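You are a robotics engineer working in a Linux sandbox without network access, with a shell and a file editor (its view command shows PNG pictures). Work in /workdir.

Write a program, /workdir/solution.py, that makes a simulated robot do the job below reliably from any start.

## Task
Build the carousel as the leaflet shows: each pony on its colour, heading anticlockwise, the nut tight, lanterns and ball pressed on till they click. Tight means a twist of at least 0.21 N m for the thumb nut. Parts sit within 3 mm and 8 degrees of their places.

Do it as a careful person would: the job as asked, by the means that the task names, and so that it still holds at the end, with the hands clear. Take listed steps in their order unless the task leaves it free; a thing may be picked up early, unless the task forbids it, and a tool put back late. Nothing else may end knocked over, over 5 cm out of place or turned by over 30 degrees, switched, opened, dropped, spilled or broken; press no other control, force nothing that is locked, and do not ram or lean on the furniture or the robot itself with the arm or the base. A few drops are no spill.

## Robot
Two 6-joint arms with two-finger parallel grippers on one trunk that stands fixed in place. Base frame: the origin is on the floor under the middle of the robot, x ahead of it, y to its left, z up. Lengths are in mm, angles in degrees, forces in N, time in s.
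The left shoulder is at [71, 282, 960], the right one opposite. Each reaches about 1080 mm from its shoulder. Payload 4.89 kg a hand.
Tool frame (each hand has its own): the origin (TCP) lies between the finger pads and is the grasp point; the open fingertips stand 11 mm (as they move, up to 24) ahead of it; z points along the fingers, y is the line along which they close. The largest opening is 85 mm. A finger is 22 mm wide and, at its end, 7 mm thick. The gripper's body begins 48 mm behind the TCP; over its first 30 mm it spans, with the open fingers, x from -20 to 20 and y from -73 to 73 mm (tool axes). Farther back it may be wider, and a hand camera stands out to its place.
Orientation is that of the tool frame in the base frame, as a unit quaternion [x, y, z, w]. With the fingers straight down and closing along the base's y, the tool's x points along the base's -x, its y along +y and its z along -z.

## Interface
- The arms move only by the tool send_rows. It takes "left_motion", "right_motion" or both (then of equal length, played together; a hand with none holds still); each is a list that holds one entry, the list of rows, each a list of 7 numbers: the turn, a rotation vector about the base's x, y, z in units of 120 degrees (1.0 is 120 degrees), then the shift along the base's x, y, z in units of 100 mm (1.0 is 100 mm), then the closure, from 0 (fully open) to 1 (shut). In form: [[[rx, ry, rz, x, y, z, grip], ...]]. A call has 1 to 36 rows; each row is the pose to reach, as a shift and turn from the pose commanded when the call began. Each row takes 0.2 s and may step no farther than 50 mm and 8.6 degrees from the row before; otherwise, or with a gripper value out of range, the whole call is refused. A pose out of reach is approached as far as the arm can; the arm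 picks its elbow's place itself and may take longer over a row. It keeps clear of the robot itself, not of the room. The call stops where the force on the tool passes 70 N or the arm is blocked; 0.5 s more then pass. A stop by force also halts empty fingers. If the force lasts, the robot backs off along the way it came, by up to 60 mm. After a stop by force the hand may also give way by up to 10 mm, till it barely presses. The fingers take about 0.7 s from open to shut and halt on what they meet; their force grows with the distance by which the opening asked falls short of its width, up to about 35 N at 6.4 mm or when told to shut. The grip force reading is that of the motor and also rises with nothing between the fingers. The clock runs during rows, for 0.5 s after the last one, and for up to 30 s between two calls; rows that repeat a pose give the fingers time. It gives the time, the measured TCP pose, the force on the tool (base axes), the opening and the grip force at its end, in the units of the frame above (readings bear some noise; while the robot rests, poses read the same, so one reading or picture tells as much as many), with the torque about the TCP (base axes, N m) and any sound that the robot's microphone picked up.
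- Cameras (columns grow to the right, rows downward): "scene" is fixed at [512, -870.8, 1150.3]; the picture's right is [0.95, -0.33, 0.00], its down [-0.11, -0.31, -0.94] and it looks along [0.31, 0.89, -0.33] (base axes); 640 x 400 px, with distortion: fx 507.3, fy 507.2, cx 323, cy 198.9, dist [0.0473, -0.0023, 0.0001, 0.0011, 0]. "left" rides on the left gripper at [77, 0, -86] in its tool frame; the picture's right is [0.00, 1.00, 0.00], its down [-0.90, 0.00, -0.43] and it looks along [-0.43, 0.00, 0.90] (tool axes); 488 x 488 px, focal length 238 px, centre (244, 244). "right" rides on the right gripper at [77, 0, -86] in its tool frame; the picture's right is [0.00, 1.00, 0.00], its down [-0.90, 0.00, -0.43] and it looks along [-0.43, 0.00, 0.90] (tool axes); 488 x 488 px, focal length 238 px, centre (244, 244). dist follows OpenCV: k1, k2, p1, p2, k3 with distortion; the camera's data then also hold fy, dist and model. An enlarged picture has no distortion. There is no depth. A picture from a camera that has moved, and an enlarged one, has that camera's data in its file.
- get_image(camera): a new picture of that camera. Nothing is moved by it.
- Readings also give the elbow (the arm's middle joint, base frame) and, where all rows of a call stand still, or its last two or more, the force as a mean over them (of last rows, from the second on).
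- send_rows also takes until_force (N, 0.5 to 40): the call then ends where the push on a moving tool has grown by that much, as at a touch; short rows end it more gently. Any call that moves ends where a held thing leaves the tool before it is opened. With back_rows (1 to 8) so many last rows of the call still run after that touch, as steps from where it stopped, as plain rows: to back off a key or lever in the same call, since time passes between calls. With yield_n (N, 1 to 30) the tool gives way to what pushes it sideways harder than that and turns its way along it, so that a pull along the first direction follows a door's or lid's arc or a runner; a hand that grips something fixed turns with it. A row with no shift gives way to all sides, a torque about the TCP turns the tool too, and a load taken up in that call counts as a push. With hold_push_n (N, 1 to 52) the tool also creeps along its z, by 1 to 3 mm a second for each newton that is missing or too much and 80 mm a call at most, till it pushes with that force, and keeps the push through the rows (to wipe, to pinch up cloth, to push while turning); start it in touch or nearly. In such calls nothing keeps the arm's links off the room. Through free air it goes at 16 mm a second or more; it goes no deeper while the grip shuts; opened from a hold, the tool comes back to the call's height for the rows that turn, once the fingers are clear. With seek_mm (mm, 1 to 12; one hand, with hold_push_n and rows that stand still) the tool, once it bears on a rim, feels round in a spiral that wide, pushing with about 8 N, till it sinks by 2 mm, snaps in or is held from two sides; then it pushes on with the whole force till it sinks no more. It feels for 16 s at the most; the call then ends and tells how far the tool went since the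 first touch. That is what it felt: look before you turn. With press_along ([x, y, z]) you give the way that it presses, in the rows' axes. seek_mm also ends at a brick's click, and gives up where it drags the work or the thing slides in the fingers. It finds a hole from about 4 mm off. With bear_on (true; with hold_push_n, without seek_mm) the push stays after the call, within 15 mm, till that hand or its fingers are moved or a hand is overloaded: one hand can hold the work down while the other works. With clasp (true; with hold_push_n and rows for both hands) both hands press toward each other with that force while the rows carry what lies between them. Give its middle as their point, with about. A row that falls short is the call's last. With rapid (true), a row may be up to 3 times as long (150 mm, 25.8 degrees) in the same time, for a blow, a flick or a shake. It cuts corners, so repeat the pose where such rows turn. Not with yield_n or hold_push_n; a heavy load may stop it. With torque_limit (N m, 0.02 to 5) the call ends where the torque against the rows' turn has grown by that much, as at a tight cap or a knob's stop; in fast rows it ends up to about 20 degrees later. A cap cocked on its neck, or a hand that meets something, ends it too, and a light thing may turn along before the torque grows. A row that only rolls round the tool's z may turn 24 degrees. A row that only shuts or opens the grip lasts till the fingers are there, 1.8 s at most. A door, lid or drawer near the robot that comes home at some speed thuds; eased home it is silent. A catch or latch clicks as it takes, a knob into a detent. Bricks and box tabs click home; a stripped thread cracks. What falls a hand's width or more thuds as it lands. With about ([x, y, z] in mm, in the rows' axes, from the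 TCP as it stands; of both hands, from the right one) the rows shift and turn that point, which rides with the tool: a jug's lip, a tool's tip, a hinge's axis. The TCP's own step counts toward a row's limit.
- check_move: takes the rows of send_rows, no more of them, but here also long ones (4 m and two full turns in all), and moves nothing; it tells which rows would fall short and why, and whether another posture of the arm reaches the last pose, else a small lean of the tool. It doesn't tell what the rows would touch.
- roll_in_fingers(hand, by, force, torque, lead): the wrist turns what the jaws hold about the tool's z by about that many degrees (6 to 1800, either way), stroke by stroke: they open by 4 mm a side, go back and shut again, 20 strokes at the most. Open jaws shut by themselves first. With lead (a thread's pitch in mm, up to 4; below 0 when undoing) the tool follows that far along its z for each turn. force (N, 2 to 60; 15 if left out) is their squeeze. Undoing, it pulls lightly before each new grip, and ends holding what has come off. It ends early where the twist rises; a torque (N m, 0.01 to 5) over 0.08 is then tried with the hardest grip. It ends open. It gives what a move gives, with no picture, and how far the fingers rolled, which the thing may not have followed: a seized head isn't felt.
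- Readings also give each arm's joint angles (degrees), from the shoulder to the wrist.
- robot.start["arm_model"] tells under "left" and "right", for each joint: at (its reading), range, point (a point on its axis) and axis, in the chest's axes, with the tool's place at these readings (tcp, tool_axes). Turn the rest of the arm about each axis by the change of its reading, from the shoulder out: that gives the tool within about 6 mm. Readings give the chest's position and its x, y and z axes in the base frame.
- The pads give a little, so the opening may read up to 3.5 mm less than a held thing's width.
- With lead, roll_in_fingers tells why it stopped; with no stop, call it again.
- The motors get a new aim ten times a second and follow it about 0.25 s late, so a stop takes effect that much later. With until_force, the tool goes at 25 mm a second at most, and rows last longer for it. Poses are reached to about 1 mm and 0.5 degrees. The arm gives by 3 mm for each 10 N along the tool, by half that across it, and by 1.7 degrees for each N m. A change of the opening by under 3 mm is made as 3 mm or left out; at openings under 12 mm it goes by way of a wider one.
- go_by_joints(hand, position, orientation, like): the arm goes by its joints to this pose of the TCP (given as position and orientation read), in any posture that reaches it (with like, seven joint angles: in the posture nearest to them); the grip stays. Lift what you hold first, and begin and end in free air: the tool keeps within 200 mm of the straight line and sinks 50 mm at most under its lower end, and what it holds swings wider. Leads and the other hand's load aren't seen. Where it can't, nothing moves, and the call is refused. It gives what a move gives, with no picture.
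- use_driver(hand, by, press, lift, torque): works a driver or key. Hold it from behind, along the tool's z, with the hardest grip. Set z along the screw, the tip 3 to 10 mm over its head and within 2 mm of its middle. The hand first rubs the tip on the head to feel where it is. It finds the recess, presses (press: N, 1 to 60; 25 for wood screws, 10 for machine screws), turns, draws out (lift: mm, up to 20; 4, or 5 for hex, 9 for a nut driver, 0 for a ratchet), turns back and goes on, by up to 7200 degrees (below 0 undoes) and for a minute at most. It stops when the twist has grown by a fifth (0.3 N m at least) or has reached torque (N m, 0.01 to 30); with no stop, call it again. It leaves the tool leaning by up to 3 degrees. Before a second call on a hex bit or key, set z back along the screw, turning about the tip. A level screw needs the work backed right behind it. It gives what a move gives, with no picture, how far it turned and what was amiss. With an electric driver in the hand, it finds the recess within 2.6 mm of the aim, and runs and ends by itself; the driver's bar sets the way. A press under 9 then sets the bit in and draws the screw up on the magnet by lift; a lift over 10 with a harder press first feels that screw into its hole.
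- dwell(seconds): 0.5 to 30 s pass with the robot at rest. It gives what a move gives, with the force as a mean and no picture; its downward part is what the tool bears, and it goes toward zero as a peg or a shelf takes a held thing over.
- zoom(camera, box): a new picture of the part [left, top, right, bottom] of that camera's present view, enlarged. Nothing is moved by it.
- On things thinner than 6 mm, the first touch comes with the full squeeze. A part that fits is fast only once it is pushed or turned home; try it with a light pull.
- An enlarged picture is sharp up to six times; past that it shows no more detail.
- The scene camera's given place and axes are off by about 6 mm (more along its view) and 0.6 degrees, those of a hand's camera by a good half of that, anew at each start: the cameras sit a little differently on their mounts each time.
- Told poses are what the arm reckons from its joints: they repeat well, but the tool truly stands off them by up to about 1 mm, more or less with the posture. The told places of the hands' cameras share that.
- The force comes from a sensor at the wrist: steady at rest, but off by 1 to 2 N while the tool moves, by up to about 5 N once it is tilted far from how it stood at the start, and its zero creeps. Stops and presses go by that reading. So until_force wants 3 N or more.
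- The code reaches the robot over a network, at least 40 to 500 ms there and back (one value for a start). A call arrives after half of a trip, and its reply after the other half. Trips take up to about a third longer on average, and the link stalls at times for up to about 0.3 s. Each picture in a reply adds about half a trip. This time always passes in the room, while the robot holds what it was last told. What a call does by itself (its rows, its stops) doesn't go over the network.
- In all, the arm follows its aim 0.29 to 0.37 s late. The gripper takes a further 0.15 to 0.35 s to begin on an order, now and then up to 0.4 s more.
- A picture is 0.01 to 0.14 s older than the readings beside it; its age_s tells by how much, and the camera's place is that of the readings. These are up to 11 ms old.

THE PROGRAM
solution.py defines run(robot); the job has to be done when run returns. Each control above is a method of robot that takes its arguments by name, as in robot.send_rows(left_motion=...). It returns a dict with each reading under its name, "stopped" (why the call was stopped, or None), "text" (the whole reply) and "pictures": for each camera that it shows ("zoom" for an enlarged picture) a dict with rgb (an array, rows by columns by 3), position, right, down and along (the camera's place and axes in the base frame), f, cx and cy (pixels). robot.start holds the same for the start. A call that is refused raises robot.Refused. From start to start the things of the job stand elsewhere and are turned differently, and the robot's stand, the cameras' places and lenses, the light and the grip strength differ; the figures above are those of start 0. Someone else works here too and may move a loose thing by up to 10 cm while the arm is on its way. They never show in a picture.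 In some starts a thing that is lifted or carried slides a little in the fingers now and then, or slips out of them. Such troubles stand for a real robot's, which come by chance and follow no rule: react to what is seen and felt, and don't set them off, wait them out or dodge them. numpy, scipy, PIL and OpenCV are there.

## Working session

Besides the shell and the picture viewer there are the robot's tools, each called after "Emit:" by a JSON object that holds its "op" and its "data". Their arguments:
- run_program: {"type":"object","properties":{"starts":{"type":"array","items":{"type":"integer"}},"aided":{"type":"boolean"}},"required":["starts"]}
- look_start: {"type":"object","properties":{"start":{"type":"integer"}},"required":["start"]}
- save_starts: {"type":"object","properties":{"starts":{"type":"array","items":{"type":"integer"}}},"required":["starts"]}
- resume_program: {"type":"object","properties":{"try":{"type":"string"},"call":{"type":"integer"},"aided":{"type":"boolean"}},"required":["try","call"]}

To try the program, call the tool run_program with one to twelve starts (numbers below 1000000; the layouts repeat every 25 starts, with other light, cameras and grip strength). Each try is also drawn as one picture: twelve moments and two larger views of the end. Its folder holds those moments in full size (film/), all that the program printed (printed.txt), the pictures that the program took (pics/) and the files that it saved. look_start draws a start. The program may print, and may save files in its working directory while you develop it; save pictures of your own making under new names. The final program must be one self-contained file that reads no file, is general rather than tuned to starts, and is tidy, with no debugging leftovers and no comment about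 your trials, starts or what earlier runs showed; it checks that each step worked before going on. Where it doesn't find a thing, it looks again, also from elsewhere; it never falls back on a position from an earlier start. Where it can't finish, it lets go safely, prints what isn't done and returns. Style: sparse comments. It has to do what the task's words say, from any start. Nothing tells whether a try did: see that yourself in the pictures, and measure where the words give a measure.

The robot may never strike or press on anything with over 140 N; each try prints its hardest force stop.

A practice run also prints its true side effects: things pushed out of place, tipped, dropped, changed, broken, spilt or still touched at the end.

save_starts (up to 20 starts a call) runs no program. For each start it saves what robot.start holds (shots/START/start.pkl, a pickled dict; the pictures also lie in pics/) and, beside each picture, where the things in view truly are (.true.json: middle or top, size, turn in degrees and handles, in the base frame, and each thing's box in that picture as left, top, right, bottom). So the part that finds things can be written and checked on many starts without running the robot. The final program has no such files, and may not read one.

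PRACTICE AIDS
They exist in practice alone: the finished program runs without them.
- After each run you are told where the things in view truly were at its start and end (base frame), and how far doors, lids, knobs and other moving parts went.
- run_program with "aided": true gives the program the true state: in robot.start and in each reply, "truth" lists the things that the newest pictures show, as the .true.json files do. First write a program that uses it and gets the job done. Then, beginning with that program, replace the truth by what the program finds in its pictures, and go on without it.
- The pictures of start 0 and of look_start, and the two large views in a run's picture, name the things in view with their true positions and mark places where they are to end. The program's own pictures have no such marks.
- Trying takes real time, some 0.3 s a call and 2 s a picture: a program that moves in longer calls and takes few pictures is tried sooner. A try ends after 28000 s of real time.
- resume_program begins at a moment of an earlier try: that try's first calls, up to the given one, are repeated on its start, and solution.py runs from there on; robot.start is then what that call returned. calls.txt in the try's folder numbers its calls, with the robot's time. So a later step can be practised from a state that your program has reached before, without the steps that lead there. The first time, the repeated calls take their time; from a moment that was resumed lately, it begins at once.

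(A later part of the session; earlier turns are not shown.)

```bash
cd /workdir && ls && wc -l src/*.py && cat build.sh && cat dev/sub.py && cat src/10_geometry.py src/20_parts.py
```

```text
build.sh
dev
pics
res.sh
runs
shots
solution.py
src
start0
tab.py
tab2.py
  192 src/10_geometry.py
  214 src/20_parts.py
  302 src/30_vision.py
  155 src/40_world.py
  118 src/50_arm.py
  295 src/55_planner.py
  164 src/60_survey.py
  122 src/70_handling.py
  256 src/80_job.py
 1818 total
#!/bin/sh
# build.sh [extra files...]  -> solution.py
cd /workdir
python3 - "$@" <<'P'
import sys,glob
parts=[open(f).read().strip('\n') for f in sorted(glob.glob('src/*.py'))+sys.argv[1:]]
open('solution.py','w').write('\n\n\n'.join(parts)+'\n')
P
def sub(f,a,b,n=1):
    f='/workdir/'+f; s=open(f).read(); assert s.count(a)>=1,(f,a); open(f,'w').write(s.replace(a,b) if n==0 else s.replace(a,b,n))
def between(f,a,b,new):
    f='/workdir/'+f; s=open(f).read(); i=s.index(a); j=s.index(b,i) if b else len(s); open(f,'w').write(s[:i]+new+s[j:])
"""Builds the table carousel: drums, lanterns, ponies, canopy, collar, thumb nut and ball.

Lengths are in mm, angles in degrees. Poses are 4x4 matrices in the base frame.
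"""
import heapq
import itertools
from collections import namedtuple
from functools import cached_property

import cv2
import numpy as np
from scipy.optimize import least_squares
from scipy.spatial import ConvexHull
from scipy.spatial.transform import Rotation


# ---------------------------------------------------------------- geometry

X, Y, UP = np.eye(3)
DOWN = np.diag([-1.0, 1.0, -1.0])
norm = np.linalg.norm


def unit(v):
    v = np.asarray(v, float)
    return v / np.maximum(norm(v, axis=-1, keepdims=True), 1e-12)


def rotation(vector):
    vector = np.asarray(vector, float)
    return Rotation.from_rotvec(vector.reshape(-1, 3), degrees=True).as_matrix().reshape(*vector.shape, 3)


def rotvec(R):
    return Rotation.from_matrix(R.reshape(-1, 3, 3)).as_rotvec(degrees=True).reshape(R.shape[:-1])


def turn(axis, angle):
    return rotation(np.multiply.outer(angle, axis))


def angle_between(a, b):
    return np.degrees(np.arctan2(norm(np.cross(a, b), axis=-1), np.sum(a * b, axis=-1)))


def swing(a, b):
    """The shortest turn that takes direction a to direction b."""
    return rotation(unit(np.cross(a, b) + 1e-9 * X) * angle_between(a, b)[..., None])


def heading(angle):
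    a = np.radians(angle)
    return np.stack([np.cos(a), np.sin(a), 0 * a], -1)


def azimuth(v):
    return np.degrees(np.arctan2(v[..., 1], v[..., 0]))


def wrap(angle):
    return (angle + 180) % 360 - 180


def pose(R=np.eye(3), p=(0, 0, 0)):
    p = np.asarray(p, float)
    T = np.zeros(np.broadcast_shapes(R.shape[:-2], p.shape[:-1]) + (4, 4))
    T[..., :3, :3], T[..., :3, 3], T[..., 3, 3] = R, p, 1
    return T


def inverse(T):
    return np.linalg.inv(T)


def apply(T, points):
    return np.asarray(points, float) @ T[:3, :3].T + T[:3, 3]


def shifted(T, offset):
    return pose(T[..., :3, :3], T[..., :3, 3] + offset)


def turned(T, R, about):
    return pose(R, about - R @ about) @ T


def backed(T, distance):
    return shifted(T, -distance * T[..., :3, 2])


def ramp(value, zero, one):
    return np.clip((value - zero) / (one - zero), 0, 1)


def grid(*axes):
    return np.array(list(itertools.product(*axes)), float)


def directions(count):
    k = np.arange(count) + 0.5
    z = 1 - 2 * k / count
    return heading(137.508 * k) * np.sqrt(1 - z * z)[:, None] + z[:, None] * UP


# ---------------------------------------------------------------- the robot's build

CAMERA = pose(np.array([[0, 1, 0], [-0.90252, 0, -0.43065], [-0.43065, 0, 0.90252]]).T, [77, 0, -86])
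FOCAL, PIXELS = 237.6, 488
UPPER_ARM, FOREARM, SIDE_STEP, WRIST_LINK, HAND, LINK_RADIUS = 425.0, 392.0, 134.0, 100.0, 242.0, 65.0
OPEN = 85.0


def arm_base(side):
    return np.array([60.0, 420.0 * side, 960.0])


def home(side):
    return pose(DOWN, [450, 440 * side, 1070])


def solve_arm(T, side):
    """For tool poses: the reach left over (below 0: not possible), the wrist's roll, and points along the arm."""
    x, y, z, p = (T[..., :3, k] for k in range(4))
    wrist = p - HAND * z
    w = wrist - arm_base(side)
    radius = np.maximum(np.hypot(w[..., 0], w[..., 1]), SIDE_STEP)
    pan = azimuth(w) + side * np.degrees(np.arcsin(SIDE_STEP / radius))
    ahead, across = heading(pan), heading(pan + 90)
    pitch = np.arctan2(-np.sum(z * ahead, -1), -z[..., 2])
    link = ahead * np.cos(pitch)[..., None] - UP * np.sin(pitch)[..., None]
    outer = wrist - WRIST_LINK * link + side * SIDE_STEP * across
    a, b = np.sum((outer - arm_base(side)) * ahead, -1), outer[..., 2] - arm_base(side)[2]
    span = np.hypot(a, b)
    bend = np.arccos(np.clip((span ** 2 - UPPER_ARM ** 2 - FOREARM ** 2) / (2 * UPPER_ARM * FOREARM), -1, 1))
    lift = np.arctan2(a, b) - np.arctan2(FOREARM * np.sin(bend), UPPER_ARM + FOREARM * np.cos(bend))
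    elbow = arm_base(side) + UPPER_ARM * (ahead * np.sin(lift)[..., None] + UP * np.cos(lift)[..., None])
    roll = np.degrees(np.arctan2(-np.sum(y * link, -1), -np.sum(x * link, -1)))
    spare = np.minimum.reduce([812 - span, span - 270, 169 - abs(roll), 200 * (0.9 - abs(np.sum(z * across, -1))),
                               np.degrees(lift + bend - pitch) - 15])
    inner = wrist - WRIST_LINK * link
    forearm = [outer + t * (elbow - outer) for t in (0, 0.25, 0.5, 0.75, 1)]
    return spare, roll, np.stack([wrist, inner, (inner + outer) / 2, *forearm], -2)


def configuration(T, side):
    """A tool pose as its position, its lean from straight down and the wrist's roll."""
    z = T[..., :3, 2]
    lean = unit(z[..., :2]) * angle_between(z, -UP)[..., None]
    return np.concatenate([T[..., :3, 3], lean, solve_arm(T, side)[1][..., None]], -1)


def tool_pose(c, side):
    T = pose(rotation(c[..., 4, None] * X - c[..., 3, None] * Y) @ DOWN, c[..., :3])
    return T @ pose(turn(UP, solve_arm(T, side)[1] - c[..., 5]))


def tip_reach(width):
    """How far the fingertips stand ahead of the TCP at this opening."""
    return np.sqrt(57.3 ** 2 - (width / 2 - 5.8) ** 2) - 33.2


def hand_spheres(width):
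    """The gripper as spheres (x, y, z, radius) in the tool frame."""
    tip, half = tip_reach(width), width / 2
    edge = np.linspace(-11, 11, 7)
    pads = np.vstack([grid(edge, [half, half + 7], [tip], [0]),
                      grid([-11, 11], [half, half + 7], tip - np.array([4, 8, 13, 18, 24, 30, 36]), [0]),
                      grid([-5, 0, 5], [half + 3.5], tip - np.array([5, 11, 17, 23, 29, 35]), [3.5]),
                      grid([-4, 4], [half + 9.5], tip - np.array([10, 16, 22, 28, 34]), [4.5])])
    root, knuckle = np.array([half + 8, tip - 46]), np.array([half + 23, tip - 51])
    hinge = np.array([61, -64 - 0.28 * width])
    links = [root + t * (np.array([13, -84]) - root) for t in (0.2, 0.4, 0.6, 0.8)]
    links = [[x, *yz, 10] for yz in links for x in (-11, 0, 11)]
    links += [[x, *yz, 9.5] for yz in (root, (root + knuckle) / 2, knuckle) for x in (-6, 6)]
    links += [[x, *(knuckle + t * (hinge - knuckle)), 9] for t in (0.25, 0.5, 0.75, 1) for x in (-4, 4)]
    side = np.vstack([pads, links, grid([-8, 8], [12], [-60, -72], [13]), grid([-6, 6], [27, 42], [-82], [15]),
                      grid([-24, 24], [18], [-95], [15]), grid([-48], [8], [-86, -98, -110], [13]),
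                      grid([72, 86], [9], [-88, -102], [13]), grid([45, 58], [6], [-106], [11]),
                      grid([-22, 0, 22], [26], [-114], [12])])
    middle = [[0, 0, -122, 40], [0, 0, -145, 41], [0, 0, -170, 42], [0, 0, -200, 46]]
    return np.vstack([side, side * [1, -1, 1, 1], middle])


def hand_boxes(width):
    """Boxes (low corner, high corner) of the gripper that stand in its own camera's view."""
    tip, half = tip_reach(width), width / 2
    one = np.array([[[-11.3, half + 0.3, tip - 38], [11.3, half + 7.5, tip + 0.4]],
                    [[-9, half + 6, tip - 45], [9, half + 14, tip - 5]],
                    [[-15, half, tip - 60], [15, half + 33, tip - 37]],
                    [[-20, min(half, 22), -75], [20, 70, tip - 52]],
                    [[-20, 0, -90], [20, 40, -47]]])
    return np.vstack([one, np.sort(one * [1, -1, 1], axis=1)])
# ---------------------------------------------------------------- solids

def lathe(*profile, sides=32):
    ring = heading(np.arange(sides) * 360 / sides)
    return np.vstack([r * ring + z * UP for r, z in profile])


def globe(radius, height, stretch=1.0):
    angles = np.radians(np.linspace(0, 180, 11))
    return lathe(*zip(radius * np.sin(angles), height - stretch * radius * np.cos(angles)), sides=20)


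def slab(outline, thickness):
    return np.array([[x, y, z] for x, z in outline for y in (-thickness / 2, thickness / 2)])


def block(low, high):
    return grid(*zip(low, high))


class Piece:
    """A convex lump of one colour. Trust tells how closely its edges match the real thing's."""

    def __init__(self, colour, points, trust=1.0, face=False):
        self.colour, self.points, self.trust, self.face = colour, points, trust, face
        faces = np.unique(ConvexHull(points).equations[:, :3].round(4), axis=0)
        self.normals = unit(np.vstack([faces, directions(40)]))
        self.offsets = (points @ self.normals.T).max(0)
        self.centre = (points.min(0) + points.max(0)) / 2
        self.radius = norm(points - self.centre, axis=1).max()

    def distance(self, points):
        return (points @ self.normals.T - self.offsets).max(-1)

    def entry(self, origin, rays):
        slope = rays @ self.normals.T
        t = (self.offsets - self.normals @ origin) / np.where(slope == 0, 1e-12, slope)
        first, last = np.where(slope < 0, t, 0).max(1), np.where(slope < 0, np.inf, t).min(1)
        return np.where(first < last, first, np.inf)


class Thing:
    """Pieces that move together, alone or riding on a carrier."""

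    def __init__(self, name, pieces):
        self.name, self.pieces = name, pieces
        self.points = np.vstack([piece.points for piece in pieces])
        self.centre = (self.points.min(0) + self.points.max(0)) / 2
        self.radius = norm(self.points - self.centre, axis=1).max()
        self.carrier, self.local = None, None

    @property
    def pose(self):
        return self.local if self.carrier is None else self.carrier.pose @ self.local

    @property
    def middle(self):
        return apply(self.pose, self.centre)

    def put(self, local, carrier=None):
        self.local, self.carrier = local, carrier
        return self

    def copy(self):
        return Thing(self.name, self.pieces)

    def gaps(self, centres, radii, beyond):
        """The room between spheres and this thing; it is not worked out where it exceeds `beyond`."""
        T = self.pose
        gaps = np.full(len(centres), float(beyond))
        near = np.flatnonzero(norm(centres - self.middle, axis=1) - radii < self.radius + beyond)
        local = (centres[near] - T[:3, 3]) @ T[:3, :3]
        for piece in self.pieces if len(near) else []:
            close = norm(local - piece.centre, axis=1) - radii[near] < piece.radius + beyond
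            index = near[close]
            gaps[index] = np.minimum(gaps[index], piece.distance(local[close]) - radii[index])
        return gaps


def cast(origin, rays, things):
    """How far each ray goes, and the piece that it ends on."""
    depth, struck = np.full(len(rays), np.inf), np.full(len(rays), None)

    def passing(centre, radius, aims):
        return centre @ centre - np.maximum(aims @ centre, 0) ** 2 < radius ** 2

    for thing in things:
        T = thing.pose
        near = np.flatnonzero(passing(thing.middle - origin, thing.radius, rays))
        start, aims = (origin - T[:3, 3]) @ T[:3, :3], rays[near] @ T[:3, :3]
        for piece in thing.pieces if len(near) else []:
            close = passing(piece.centre - start, piece.radius, aims)
            t, index = piece.entry(start, aims[close]), near[close]
            first = t < depth[index]
            depth[index[first]], struck[index[first]] = t[first], piece
    return depth, struck


# ---------------------------------------------------------------- the kit, as the leaflet shows it

DRUMS = ['teal', 'white', 'purple', 'orange']
SPOTS = {'green': 0, 'orange': 60, 'purple': 120, 'pink': 180, 'blue': 240, 'yellow': 300}
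STUDS = range(30, 360, 60)
SPOT_RING, STUD_RING = 66.0, 91.0
DECK_HEIGHT, BOARD_HEIGHT, ROD_LENGTH, STUD_HEIGHT, TENON_HEIGHT = 26.0, 11.0, 194.0, 9.0, 10.0
THREAD, PITCH, BALL_SOCKET = 7.0, 1.25, 8.7


def around(angle, radius):
    return pose(turn(UP, angle), radius * heading(angle))


def end_face(colour, radius, bore, height, facing):
    """A flat end with its hole. Its rim shows even against its own colour, by the shading."""
    return [Piece(colour, lathe((radius, height), (radius, height + 0.03 * facing)), face=True),
            Piece('hole', lathe((bore, height), (bore, height + 0.06 * facing), sides=20), 1.5)]


def postures(*tilts, spins=(0,)):
    """A part's orientations with its axis at these angles from upright, and spun about that axis by `spins`."""
    return np.vstack([turn(UP, np.arange(0, 360, 15.0 if tilt % 180 else 360)) @ turn(Y, tilt) @ turn(UP, spin)
                      for tilt, spin in grid(tilts, spins)])


class Part(Thing):
    """A loose part. It is known by the colour of its first piece, and gripped `width` wide in the heights `band`."""

    def __init__(self, name, pieces, width, band, rests, leans=(), lies=None, reversible=False, keyed=False):
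        super().__init__(name, pieces)
        self.width, self.band, self.rests, self.leans, self.lies = width, band, rests, leans, lies
        self.reversible, self.keyed = reversible, keyed
        self.height, self.fast = self.points[:, 2].max(), False

    @property
    def rise(self):
        """How far it is lifted when taken: a pony must come off its tenon, or have room to swing down."""
        return 14 + self.keyed * (TENON_HEIGHT + 95 * (1 - max(self.pose[2, 2], 0)))


def ring(name, colour, width, height):
    pieces = [Piece(colour, lathe((width / 2, 0), (width / 2, height)), 0.5),
              *end_face(colour, width / 2, 4.4, height, 1), *end_face(colour, width / 2, 4.4, 0, -1)]
    return Part(name, pieces, width, (0, height), postures(0, 90), postures(25, 45), lies=90, reversible=True)


def lantern():
    pieces = [Piece('yellow', globe(7.8, 25.2, 1.14), 0.5), Piece('white', lathe((8, 0), (8, 17), (5.2, 19))),
              *end_face('white', 8, 4.3, 0, -1)]
    return Part('lantern', pieces, 16, (0, 26), postures(0, 90), postures(55, 73, 107, 125), lies=90)


def pony(colour):
    outlines = [[(-20.6, 57.5), (-14.6, 61.2), (6.4, 61), (16.9, 53.5), (12.4, 44.5), (-19.1, 44.5)],
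                [(5.4, 60.5), (10.4, 72), (17.9, 77), (20.4, 71.5), (16.9, 53.5)],
                [(17.9, 77), (27.4, 62.5), (25.9, 60), (18.4, 62.8), (14.4, 69.5)],
                [(20.4, 42), (18.4, 32), (13.4, 32.5), (10.4, 46.5), (16.4, 52.5)],
                [(-10.6, 44.5), (-16.6, 30.5), (-21.6, 30.8), (-19.6, 51.5)],
                [(-27.6, 48.5), (-24.6, 48), (-19.6, 55.5), (-22.6, 59)]]
    pieces = [Piece(colour, slab(outline, 11.3), 0.6) for outline in outlines]
    pieces += [Piece('white', block([-9.6, -6.8, 51.5], [3.9, 6.8, 61.7]), 0.3),
               Piece('gold', block([-11.2, -7.1, 0], [11.2, 7.1, 15.8])),
               Piece('gold', lathe((4.4, 16), (4.4, 94), sides=16), 0.5), Piece('gold', globe(6.2, 98, 0.97), 0.5)]
    rests = np.vstack([postures(0, spins=range(0, 360, 15)), postures(90, spins=(90, -90)),
                       postures(75.5), postures(71, 113, spins=(180,))])
    leans = postures(20, 45, 70, 100, spins=range(0, 360, 45))
    return Part(colour + ' pony', pieces, 12, (96, 100), rests, leans, keyed=True)


def canopy():
    pieces = [Piece('red', lathe((16.5, 20), (16.5, 46))), *end_face('red', 16.5, 4.3, 46, 1)]
    for k in range(12):
        edges = heading(30.0 * k + np.array([0, 15, 30]))
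        for profile in [(101, 0), (101, 8.8), (51, 15.7), (51, 0)], [(51, 0), (51, 15.7), (16, 28), (16, 0)]:
            points = np.vstack([r * edges + z * UP for r, z in profile])
            pieces.append(Piece('red' if k % 2 else 'white', points, 0.5))
    return Part('canopy', pieces, 33, (30, 46), postures(0, spins=range(0, 60, 10)),
                postures(12, 30, spins=range(0, 60, 15)))


def nut():
    pieces = [Piece('gold', lathe((14.8, 3), (14.8, 14)), 0.5), Piece('gold', lathe((8, 0), (8, 3)), 0.5),
              *end_face('gold', 14.8, 4.3, 14, 1), *end_face('gold', 8, 4.3, 0, -1)]
    return Part('nut', pieces, 30, (3, 14), postures(0, 90, 180), postures(20, 40, 145), lies=90)


def ball():
    pieces = [Piece('red', globe(11, 17.8, 1.06), 0.7), Piece('red', lathe((7.5, 0), (7.5, 10))),
              *end_face('red', 7.5, 4.3, 0, -1)]
    return Part('ball', pieces, 22, (15, 21), postures(0, 77, 180), postures(45, 105, 130), lies=77)


def deck():
    pieces = [Piece(colour, apply(around(angle, SPOT_RING), lathe((17.7, 0), (17.7, 0.2))))
              for colour, angle in SPOTS.items()]
    pieces += [Piece('gold', apply(around(angle, SPOT_RING), block([-2.9, -6.8, 0], [2.9, 6.8, TENON_HEIGHT])), 0.3)
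               for angle in SPOTS.values()]
    stud = lathe((3.9, 0), (3.9, STUD_HEIGHT - 1.1), (2.9, STUD_HEIGHT), sides=16)
    pieces += [Piece('gold', apply(around(angle, STUD_RING), stud)) for angle in STUDS]
    pieces += [Piece('cream', lathe((101.4, -7), (101.4, 0), sides=48), 0.1),
               Piece('red', lathe((105, -DECK_HEIGHT), (105, -8), (103, -7), sides=48), 0.1),
               Piece('steel', lathe((4, 0), (4, ROD_LENGTH), sides=12), 0)]
    return Thing('deck', pieces)


def gripper(width):
    return Thing('gripper', [Piece('black', block(*box), 0) for box in hand_boxes(width)])


def arm_body(T, side):
    boxes = [([-15, -60, -50], [15, 60, 24]), ([-62, -72, -130], [100, 72, -48])]
    hand = [lathe((46, -130), (60, -200), (60, -300), sides=12), *(block(*box) for box in boxes)]
    joints, knob = [*solve_arm(T, side)[2][[0, 1, 3, -1]], arm_base(side)], (LINK_RADIUS + 10) * directions(30)
    links = [np.vstack([a + knob, b + knob]) for a, b in zip(joints, joints[1:])]
    return Thing('arm', [Piece('black', points, 0) for points in links + [apply(T, p) for p in hand]]).put(np.eye(4))
```

```bash
cd /workdir && cat src/30_vision.py src/40_world.py
```

```text
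# ---------------------------------------------------------------- seeing

# hue, its spread, least and most saturation
PALETTE = {'red': (357, 10, 0.45, 2), 'orange': (20, 7, 0.55, 2), 'gold': (41, 14, 0.53, 2), 'yellow': (47, 8, 0.52, 2),
           'green': (138, 18, 0.37, 2), 'teal': (175, 16, 0.4, 2), 'blue': (215, 8, 0.4, 2),
           'purple': (272, 24, 0.27, 2), 'pink': (328, 12, 0.38, 2), 'wood': (36, 10, 0.22, 0.5),
           'white': (0, 180, -1, 0.085), 'paper': (0, 180, -1, 0.13), 'cream': (0, 180, -1, 0.2)}
LOOKALIKES = [{'gold', 'yellow'}, {'white', 'cream'}, {'white', 'paper'}, {'white', ''}]
CREAM = np.array([1.05, 1.02, 0.93])


def hsv(rgb):
    return cv2.cvtColor(rgb.reshape(1, -1, 3), cv2.COLOR_RGB2HSV).reshape(rgb.shape)


def likeness(colours, name, slack=0.0):
    """From 0 to 1: how well HSV values match a named colour."""
    hue, spread, least, most = np.add(PALETTE[name], [0, 30 * slack, -0.6 * slack, slack])
    h, s, v = np.moveaxis(colours, -1, 0)
    lit = ramp(v, 0.03, 0.08) if least > 0 else ramp(v, 0.16, 0.3)
    return (ramp(abs(wrap(h - hue)), spread + 4, spread - 2) * ramp(s, least - 0.05, least + 0.05)
            * ramp(s, most + 0.04, most - 0.04) * lit)


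def colours_of(pieces):
    return np.array([piece.colour if piece else '' for piece in pieces], str)


class Lens:
    """What has been learnt of a hand's camera: how it sits on its mount, and its colour cast."""

    def __init__(self):
        self.offset, self.balance = np.eye(4), np.ones(3)


class View:
    def __init__(self, picture, lens, width, *blockers):
        axes = np.array([picture['right'], picture['down'], picture['along']]).T
        self.told = pose(Rotation.from_matrix(axes).as_matrix(), picture['position'])
        self.rgb = cv2.GaussianBlur(picture['rgb'].astype(np.float32) / 255, (0, 0), 0.7)
        self.focal, self.middle = picture['f'], np.array([picture['cx'], picture['cy']]) - 0.5
        self.lens, self.hands = lens, [gripper(width).put(self.told @ inverse(CAMERA)), *blockers]

    @property
    def pose(self):
        return self.told @ self.lens.offset

    @property
    def eye(self):
        return self.pose[:3, 3]

    def local(self, points):
        C = self.pose
        return (points - C[:3, 3]) @ C[:3, :3]

    def project(self, points):
        p = self.local(points)
        return self.middle + self.focal * p[..., :2] / np.maximum(p[..., 2:], 1e-3)

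    def rays(self, pixels):
        p = (pixels - self.middle) / self.focal
        return unit(np.concatenate([p, np.ones_like(p[..., :1])], -1) @ self.pose[:3, :3].T)

    def on_level(self, pixels, height):
        rays = self.rays(pixels)
        return self.eye + rays * ((height - self.eye[2]) / np.minimum(rays[..., 2], -1e-3))[..., None]

    def holds(self, pixels, margin=1):
        return np.all((pixels >= margin) & (pixels <= len(self.rgb) - 1 - margin), -1)

    def sample(self, pixels):
        at = pixels.astype(np.float32).reshape(len(pixels), -1, 2)
        rgb = cv2.remap(self.rgb, at[..., 0], at[..., 1], cv2.INTER_LINEAR, borderMode=cv2.BORDER_REPLICATE)
        return (rgb.reshape(*pixels.shape[:-1], 3) * self.lens.balance).astype(np.float32)

    @cached_property
    def colours(self):
        return hsv((self.rgb * self.lens.balance).astype(np.float32))

    def blobs(self, colour, others=(), region=True):
        """Middles and areas, in pixels, of the patches of a colour that the other things do not account for."""
        mask = ((likeness(self.colours, colour) > 0.5) & region).astype(np.uint8)
        for thing in others:
            for piece in thing.pieces:
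                if piece.colour in (colour, 'paper') or {colour, piece.colour} in LOOKALIKES:
                    points = apply(thing.pose, piece.points)
                    if self.local(points)[:, 2].min() > 10:
                        hull = cv2.convexHull(self.project(points).astype(np.int32))
                        cv2.fillConvexPoly(mask, hull, 0)
                        cv2.polylines(mask, [hull], True, 0, 5)
        _, _, stats, middles = cv2.connectedComponentsWithStats(cv2.morphologyEx(mask, cv2.MORPH_OPEN, np.ones((3, 3))))
        return middles[1:], stats[1:, cv2.CC_STAT_AREA]


class Outline:
    """Points along the edges that a thing shows in a view, and where the picture has them."""

    def __init__(self, view, thing, others):
        self.view, T = view, thing.pose
        spacing = np.clip(thing.radius / 18, 1, 2.5)
        points, normals, pieces = [np.zeros((0, 3))], [np.zeros((0, 2))], []
        for piece in thing.pieces:
            corners = apply(T, piece.points)
            depths = view.local(corners)[:, 2]
            if piece.trust and depths.min() > 10:
                pixels = view.project(corners)
                a = cv2.convexHull(pixels.astype(np.float32), returnPoints=False)[:, 0]
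                b = np.roll(a, -1)
                lengths = norm(pixels[b] - pixels[a], axis=1)
                ends = np.cumsum(lengths)
                along = np.arange(0, ends[-1], spacing * view.focal / depths.mean())
                k = np.searchsorted(ends, along, 'right')
                points.append(corners[b[k]] + (corners[a[k]] - corners[b[k]]) * ((ends[k] - along) / lengths[k])[:, None])
                normals.append(unit(pixels[b[k]] - pixels[a[k]])[:, ::-1] * [1, -1])
                pieces += [piece] * len(k)
        points, normals, pieces = np.vstack(points), np.vstack(normals), np.array(pieces, object)
        pixels, scale = view.project(points), view.focal / view.local(points)[:, 2]
        colours, far = colours_of(pieces), norm(points - view.eye, axis=1)
        trust, face = spacing * np.array([piece.trust for piece in pieces]), np.array([p.face for p in pieces], bool)
        step = 0.4 * scale[:, None] * normals
        rays = view.rays(np.vstack([pixels - step, pixels + step]))
        own, blocking = cast(view.eye, rays, [thing]), cast(view.eye, rays, [*view.hands, *others])
        (inside, outside), (_, depth) = np.split(own[1], 2), np.split(own[0], 2)
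        behind = np.split(colours_of(np.where(own[0] < blocking[0], own[1], blocking[1])), 2)[1]
        shown = (inside == pieces) & (depth > far - 3) & (face | (colours_of(outside) != colours))
        keep = shown & view.holds(pixels, 3) & (np.minimum(*np.split(blocking[0], 2)) > far - 3)
        keep &= face | (behind != colours)
        self.whole, self.trust = trust[shown].sum(), trust[keep]
        self.faint = np.array([a == b or {a, b} in LOOKALIKES for a, b in zip(colours[keep], behind[keep])], bool)
        self.local = apply(inverse(T), points[keep])
        self.pixels, self.normals, self.scale, self.colours = pixels[keep], normals[keep], scale[keep], colours[keep]

    def search(self, reach):
        """Looks along each normal, `reach` mm either way, for the edge of the right colour."""
        self.found, self.strength = self.pixels, np.zeros(len(self.pixels))
        if not len(self.pixels):
            return self
        steps = np.arange(-17, 18)
        stride = np.maximum(reach * self.scale / 12, 0.5)[:, None] * self.normals
        line = self.pixels[:, None] + stride[:, None] * steps[:, None]
        aside = self.normals[:, None, ::-1] * [1, -1] * np.maximum(0.25 * self.scale, 0.7)[:, None, None]
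        rgb = sum(self.view.sample(line + k * aside) for k in (-1, 0, 1)) / 3
        colours, tone = hsv(rgb), np.sqrt(rgb)
        slope = norm(tone[:, 6:-4] - tone[:, 4:-6], axis=2)
        rise = norm(tone[:, 8:-2] - tone[:, 2:-8], axis=2)
        fits = np.zeros_like(slope)
        for name in set(self.colours):
            rows = self.colours == name
            if name == 'hole':
                value = colours[rows, :, 2] + 0.02
                fits[rows] = ramp(value[:, 8:-2] / value[:, 2:-8], 1.1, 1.7)
            else:
                like, about = likeness(colours[rows], name), likeness(colours[rows], name, 0.12)
                within, beyond = (about[:, 2:-8] + about[:, :-10]) / 2, (like[:, 8:-2] + like[:, 10:]) / 2
                fits[rows] = (0.05 + 0.95 * within) * (1 - 0.75 * beyond * ~self.faint[rows, None])
        peak = np.pad((slope[:, 1:-1] >= slope[:, 2:]) & (slope[:, 1:-1] > slope[:, :-2]), ((0, 0), (1, 1)))
        merit = peak * fits * ramp(rise, 0.015, 0.09) * self.view.holds(line[:, 5:-5], 2)
        rows = np.arange(len(merit))
        best = np.argmax(merit * np.sqrt(slope) * np.exp(-(steps[5:-5] / 11) ** 2), 1).clip(1, 23)
        a, b, c = (slope[rows, best + k] for k in (-1, 0, 1))
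        exact = best - 12 + np.clip(0.5 * (a - c) / np.minimum(a - 2 * b + c, -1e-6), -0.5, 0.5)
        self.found, self.strength = self.pixels + exact[:, None] * stride, merit[rows, best]
        return self

    def misses(self, T):
        """How far, in mm, the edges found lie outside those of the thing at pose T."""
        return np.sum((self.found - self.view.project(apply(T, self.local))) * self.normals, 1) / self.scale

    def slopes(self, T, pivot):
        points = apply(T, self.local)
        p = self.view.local(points)
        pull = np.column_stack([self.normals, -np.sum(self.normals * p[:, :2], 1) / p[:, 2]]) @ self.view.pose[:3, :3].T
        return np.hstack([pull, np.radians(np.cross(points - pivot, pull))])

    def agreement(self, T):
        return self.strength * np.exp(-(self.misses(T) / (0.6 + 1 / self.scale)) ** 2)


def fit(views, thing, others, spread, reaches, frame=np.eye(3), floor=None, least=0.0):
    """Moves a thing till its edges lie on those in the views. Returns the share of them that agree.

    `spread` is how far it may be off, in three shifts and three turns along the axes of `frame`;
    `floor` gives the heights of points over what it rests on; `least` is the share of it that should show.
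    """
    guess, T, axes = thing.pose, thing.pose, np.kron(np.eye(2), frame)
    stiffness = axes @ np.diag(np.asarray(spread, float) ** -2) @ axes.T
    for reach in reaches:
        outlines = [Outline(view, thing.put(T), others).search(reach) for view in views]
        for _ in range(4):
            pivot = apply(T, thing.centre)
            H = stiffness.copy()
            g = stiffness @ np.r_[apply(guess, thing.centre) - pivot, rotvec(guess[:3, :3] @ T[:3, :3].T)]
            for outline in outlines:
                J, miss = outline.slopes(T, pivot), outline.misses(T)
                noise = np.hypot(0.2 * reach, 0.3 / outline.scale)
                weight = 0.2 * outline.strength * outline.trust / noise ** 2 / (1 + (miss / (2.5 * noise)) ** 2) ** 2
                H, g = H + J.T @ (J * weight[:, None]), g + J.T @ (miss * weight)
            if floor:
                points = apply(T, thing.points)
                heights = floor(points)
                J = np.r_[UP, np.radians(np.cross(points[heights < heights.min() + 1].mean(0) - pivot, UP))]
                H, g = H + 2 * np.outer(J, J), g - 2 * J * heights.min()
            step = np.linalg.solve(H, g)
            T = shifted(turned(T, rotation(step[3:]), pivot), step[:3])
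    thing.put(T)
    shown = max(sum(outline.trust.sum() for outline in outlines), least * outlines[0].whole)
    agreed = sum(outline.agreement(T) @ outline.trust for outline in outlines)
    return agreed / (shown + 10)


def guesses(view, thing, others, near, within, orientations, count):
    """Poses at about the height of `near`, and `within` mm of it, in which the thing best covers its colours."""
    far = norm(near - view.eye)
    aim = swing(view.pose[:3, 2], unit(near - view.eye)) @ view.pose[:3, :3]
    cell = thing.radius / 16
    half = 18 + int(within / cell)
    steps = np.arange(-half, half + 1) * cell / far
    rays = unit(np.dstack([*np.meshgrid(steps, steps), np.ones((len(steps),) * 2)]) @ aim.T)
    pixels = view.project(view.eye + rays)
    colours = hsv(view.sample(pixels))
    depth, struck = cast(view.eye, rays.reshape(-1, 3), [*view.hands, *others])
    known = colours_of(struck).reshape(rays.shape[:2])
    clear = view.holds(pixels) & (depth.reshape(known.shape) > far - 0.5 * thing.radius)
    names = sorted({piece.colour for piece in thing.pieces} & set(PALETTE))
    evidence = []
    for name in names:
        alike = np.isin(known, [name, *(other for pair in LOOKALIKES if name in pair for other in pair)])
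        signs = np.minimum(2 * likeness(colours, name) - 1, np.where(alike, 0.15, 1))
        evidence.append(np.where(clear, signs, -0.1).astype(np.float32))
    results = []
    for R in orientations:
        labels = np.zeros((37, 37), np.uint8)
        for piece in sorted(thing.pieces, key=lambda piece: R[2] @ piece.centre):
            if piece.colour in names:
                p = (piece.points - thing.centre) @ (R.T @ aim) + far * UP
                corners = (18 + p[:, :2] / p[:, 2:] * far / cell) * 16
                cv2.fillConvexPoly(labels, cv2.convexHull(corners.astype(np.int32)), names.index(piece.colour) + 1, shift=4)
        score = sum(cv2.matchTemplate(layer, (labels == k + 1).astype(np.float32), cv2.TM_CCORR)
                    for k, layer in enumerate(evidence))
        _, best, _, (column, row) = cv2.minMaxLoc(score)
        if best > 0.1 * np.count_nonzero(labels):
            results.append((best, R, rays[row + 18, column + 18]))
    chosen = []
    for _, R, ray in sorted(results, key=lambda result: -result[0]):
        if len(chosen) < count and all(norm(rotvec(R @ T[:3, :3].T)) > 28 for T in chosen):
            chosen.append(pose(R, view.eye + far * ray - R @ thing.centre))
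    return chosen


def spot_deck(view, deck):
    """Finds the bare deck by its ring of coloured spots. Returns how well the best place fits."""
    marks = {colour: SPOT_RING * heading(angle) for colour, angle in SPOTS.items()}
    probes = np.array([mark + 13 * heading(np.arange(0, 360, 45.0)) for mark in marks.values()])
    between = np.vstack([radius * heading(np.array(STUDS, float)) for radius in (35, SPOT_RING)])
    found = {}
    for colour in SPOTS:
        middles, areas = view.blobs(colour)
        found[colour] = view.on_level(middles[np.argsort(-areas)[:8]], view.eye[2] - 1) - view.eye
    best = 0
    for one, two in itertools.combinations(SPOTS, 2):
        for a, b in itertools.product(found[one], found[two]):
            drop = norm(marks[two] - marks[one]) / max(norm(b - a), 1e-6)
            if 100 < drop < 700:
                R = turn(UP, azimuth(b - a) - azimuth(marks[two] - marks[one]))
                T = pose(R, view.eye + drop * a - R @ marks[one])
                colours = hsv(view.sample(view.project(apply(T, probes))))
                score = np.mean([likeness(row, colour).mean() for row, colour in zip(colours, SPOTS)])
                score *= np.mean(hsv(view.sample(view.project(apply(T, between))))[:, 1] < 0.35)
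                if score > best:
                    best = score
                    deck.put(T)
    return best


def balance_colours(views, deck):
    """Takes out a camera's colour cast, by the deck's cream top."""
    lens = views[0].lens
    between = apply(deck.pose, np.vstack([radius * heading(np.array(STUDS, float)) for radius in (35, 50, 65, 78)]))
    rgb = np.vstack([view.sample(view.project(between)) for view in views])
    lens.balance = lens.balance * CREAM / np.median(rgb / rgb.mean(1, keepdims=True), 0)


def calibrate(views, deck, marks, level=None):
    """Finds how a camera sits on its mount from where it saw the deck's marks in several views.

    Returns the deck's pose and the largest miss in mm.
    """
    lens, guess = views[0].lens, deck.pose

    def misses(v):
        lens.offset = pose(rotation(v[3:6]), v[:3])
        T = pose(turn(UP, v[9]) @ guess[:3, :3], guess[:3, 3] + v[6:9])
        return T, np.array([view.local(apply(T, SPOT_RING * heading(np.array([*SPOTS.values()], float)))) - seen
                            for view, seen in zip(views, marks)])

    def cost(v):
        T, miss = misses(v)
        height = 0 if level is None else (T[2, 3] - level) / 0.05
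        return np.r_[(miss / [1, 1, 2.5]).ravel(), v[:3] / 4, v[3:6] / 0.4, height]

    T, miss = misses(least_squares(cost, np.zeros(10)).x)
    return T, abs(miss[..., :2]).max()
# ---------------------------------------------------------------- the bench and what is known to be on it

SEEN = 0.3


class Bench:
    """The board's frame has its origin on its top, where the deck belongs; x points to the leaflet."""

    def __init__(self):
        self.deck = deck()
        self.board = Thing('board', [Piece('wood', block([-170, -430, -BOARD_HEIGHT], [130, 430, 0]))])
        self.ground = Thing('ground', [Piece('table', block([-240, -625, -60], [400, 565, -BOARD_HEIGHT]), 0),
                                       Piece('wood', block([-170, -430, -60], [130, 430, 0]), 0)])
        pegs = [Piece('wood', lathe((3.5, 0), (3.5, 7), sides=8) + [x, y, 0], 0)
                for x in (-125, -60) for y in (200, 280, 360)]
        tenons = [Piece('wood', block([x - 3.5, y - 7, 0], [x + 3.5, y + 7, TENON_HEIGHT]), 0)
                  for x in (20, 85) for y in (195, 290, 385)]
        self.rack = Thing('rack', pegs + tenons)
        blue = [[172, 380, -11], [172, 430, -11], [190, 478, -11], [400, 460, -11], [400, 290, -11], [250, 290, -11],
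                [182, 375, 35], [182, 430, 35], [225, 350, 100], [225, 420, 100], [320, 330, 110], [320, 430, 110]]
        pink = [[195, -230, -11], [195, -290, -11], [250, -470, -11], [400, -470, -11], [400, -280, -11],
                [195, -235, 25], [245, -330, 75], [260, -420, 75], [340, -310, 80], [340, -420, 80]]
        self.cloths = Thing('cloths', [Piece('blue', np.array(blue, float), 0), Piece('pink', np.array(pink, float), 0)])
        screen = [[x, y, z] for x, y in [(-325, -620), (-580, -555), (-800, -650), (-325, -900)] for z in (-700, 225)]
        self.furniture = Thing('furniture', [Piece('grey', np.array(screen, float), 0),
                                             Piece('grey', block([-30, -1100, -700], [500, -650, 700]), 0)])
        self.leaflet = Thing('leaflet', [Piece('paper', slab([(0, -11), (4, -11), (150, 258), (146, 260)], 415))])
        for thing in self.ground, self.rack, self.cloths, self.furniture:
            thing.put(np.eye(4), self.board)
        self.drums = [ring(colour + ' drum', colour, 36, 28) for colour in DRUMS]
        self.lanterns = [lantern() for _ in STUDS]
        self.ponies = [pony(colour) for colour in SPOTS]
        self.canopy, self.collar, self.nut, self.ball = canopy(), ring('collar', 'blue', 26, 10), nut(), ball()
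        self.parts = [self.canopy, *self.ponies, *self.drums, self.collar, self.nut, self.ball, *self.lanterns]

    def things(self, *without):
        every = [self.ground, self.rack, self.cloths, self.furniture, self.leaflet, self.deck, *self.parts]
        return [thing for thing in every if thing.local is not None and thing not in without]

    def loose(self):
        return [part for part in self.parts if part.carrier is None]

    def carousel(self):
        """The deck with all that is on it, as one thing."""
        pieces = [Piece(piece.colour, apply(part.local, piece.points), piece.trust, piece.face)
                  for part in self.parts if part.carrier is self.deck for piece in part.pieces]
        return Thing('carousel', self.deck.pieces + pieces).put(self.deck.pose)

    def scenery(self):
        return [thing for thing in self.things(self.deck) if thing.carrier is not self.deck]

    def lay_out(self):
        self.board.put(shifted(self.deck.pose, -DECK_HEIGHT * UP))
        self.leaflet.put(self.board.pose @ pose(p=[165, 0, 0]))

    def set_level(self, level):
        """Corrects the height of the deck's top, and of everything else with it."""
        rise = (level - DECK_HEIGHT - self.board.pose[2, 3]) * UP
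        for thing in self.things(self.deck) + [self.board]:
            if thing.carrier is None:
                thing.put(shifted(thing.local, rise))
        self.deck.put(shifted(self.deck.pose, (level - self.deck.pose[2, 3]) * UP))

    def fit_fixtures(self, views):
        others = [self.cloths, self.deck]
        fit(views, self.board, others, [40, 40, 1e-3, 1e-3, 1e-3, 8], [50, 30, 15, 8, 4, 2])
        self.leaflet.put(self.board.pose @ pose(p=[178, 0, 0]))
        if fit(views, self.leaflet, others, [20, 30, 1e-3, 1e-3, 1e-3, 4], [45, 30, 15, 8, 4]) < 0.1:
            self.leaflet.put(self.board.pose @ pose(p=[150, 0, 0]))

    def table_in(self, view):
        """Marks the pixels of a view that look down on the table."""
        steps = np.arange(2, len(view.rgb), 4.0)
        points = view.on_level(np.dstack(np.meshgrid(steps, steps)), self.board.pose[2, 3] - BOARD_HEIGHT)
        x, y, _ = np.moveaxis(apply(inverse(self.board.pose), points), -1, 0)
        return np.kron((x > -228) & (x < 330) & (y > -615) & (y < 555), np.ones((4, 4), bool))

    def free_spots(self, part):
        """Points on the board with room for a part and the fingers, the handiest first."""
        spots = apply(self.board.pose, grid(range(-140, 60, 20), range(-400, 401, 20), [0]))
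        gaps = [thing.gaps(spots + 12 * UP, np.zeros(len(spots)), 200) for thing in self.things(part, self.ground)]
        gaps = np.min(gaps, 0) - norm(part.points[:, :2], axis=1).max()
        cost = np.max([norm(spots - arm_base(side), axis=1) for side in (1, -1)], 0) - 4 * np.minimum(gaps, 70)
        chosen = []
        for spot in spots[gaps > 22][np.argsort(cost[gaps > 22])]:
            if all(norm(spot - other) > 90 for other in chosen):
                chosen.append(spot)
        return chosen[:4]

    def supports(self):
        return [self.ground, self.deck] + [self.canopy] * (self.canopy.carrier is self.deck)

    def level_seen(self, eye, ray):
        """The height of the surface on which a ray ends."""
        depth = cast(eye, unit([ray]), self.supports())[0][0]
        return eye[2] + depth * unit(ray)[2] if np.isfinite(depth) else self.board.pose[2, 3]

    def heights(self, points):
        return np.min([thing.gaps(points, np.zeros(len(points)), 20) for thing in self.supports()], 0)

    def unrest(self, part):
        """How far a part is from lying on something."""
        return abs(self.heights(apply(part.pose, part.points)).min())

    def leaning(self, part):
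        x, y, _ = apply(inverse(self.board.pose) @ part.pose, part.points).T
        over = (x > -170) & (x < 130) & (abs(y) < 430)
        return over.any() and not over.all()

    def sighting(self, views, part, near, within):
        """The score and pose of the likeliest way in which a loose part lies near a place in the first view."""
        view, others, before, best = views[0], self.things(part), part.local, (0, None)
        levels = list(self.board.pose[2, 3] + np.array([-BOARD_HEIGHT, 0, DECK_HEIGHT]))
        if self.canopy.carrier is self.deck and near[2] > self.canopy.pose[2, 3]:
            levels = [self.level_seen(near, -UP)]
        for orientations, tilt in (part.rests, 1.5), (part.leans, 10):
            for T in guesses(view, part, others, near, within, orientations, 3 + part.keyed) if best[0] < 0.7 else []:
                ray = apply(T, part.centre) - view.eye
                for level in levels:
                    part.put(shifted(T, ray * (level - apply(T, part.points)[:, 2].min()) / min(ray[2], -1)))
                    if self.unrest(part) < (13 if self.leaning(part) else 9):
                        spread = [6, 6, 6, *[10 if self.leaning(part) else tilt] * 2, 12]
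                        score = fit(views, part, others, spread, [6, 4, 2.5, 1.5, 1.2], floor=self.heights, least=0.7)
                        score *= ramp(self.unrest(part), 8, 3) * (0.9 if part.pose[2, 2] < -0.8 else 1)
                        score *= 1 if orientations is part.rests else 0.95 if self.leaning(part) else 0.75
                        best = max(best, (score, part.pose), key=lambda sighting: sighting[0])
        part.put(before)
        return best

    def scan(self, views, parts):
        """Searches whole views for loose parts; those not found lose their place."""
        tables = [self.table_in(view) for view in views]
        for part in parts:
            part.put(None)
        for _, group in itertools.groupby(parts, lambda part: part.name):
            group, found = list(group), []
            part, colour = group[0], group[0].pieces[0].colour
            patch = np.vstack([piece.points for piece in part.pieces if piece.colour == colour])
            height = min(patch[:, 2].mean(), part.radius, 35)
            clues = []
            for view, table in zip(views, tables):
                for pixel, area in zip(*view.blobs(colour, self.things(), table)):
                    near = view.on_level(pixel, self.level_seen(view.eye, view.rays(pixel)) + height)
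                    size = np.sqrt(area) * view.local(near)[2] / view.focal / norm(np.ptp(patch, axis=0))
                    if 0.15 < size < 1:
                        clues.append((norm(near - view.eye), view, near))
            for _, view, near in sorted(clues, key=lambda clue: clue[0]):
                if all(score < 0.5 or norm(apply(T, part.centre) - near) > part.radius for score, T in found):
                    also = [other for other in views if other is not view and other.holds(other.project(near))]
                    also.sort(key=lambda other: norm(near - other.eye))
                    found.append(self.sighting([view, *also[:1]], part, near, part.radius))
            for score, T in sorted(found, key=lambda sighting: -sighting[0]):
                taken = [other.middle for other in parts if other.local is not None]
                if group and score > SEEN and all(norm(apply(T, part.centre) - at) > 15 for at in taken):
                    group.pop(0).put(T)
```

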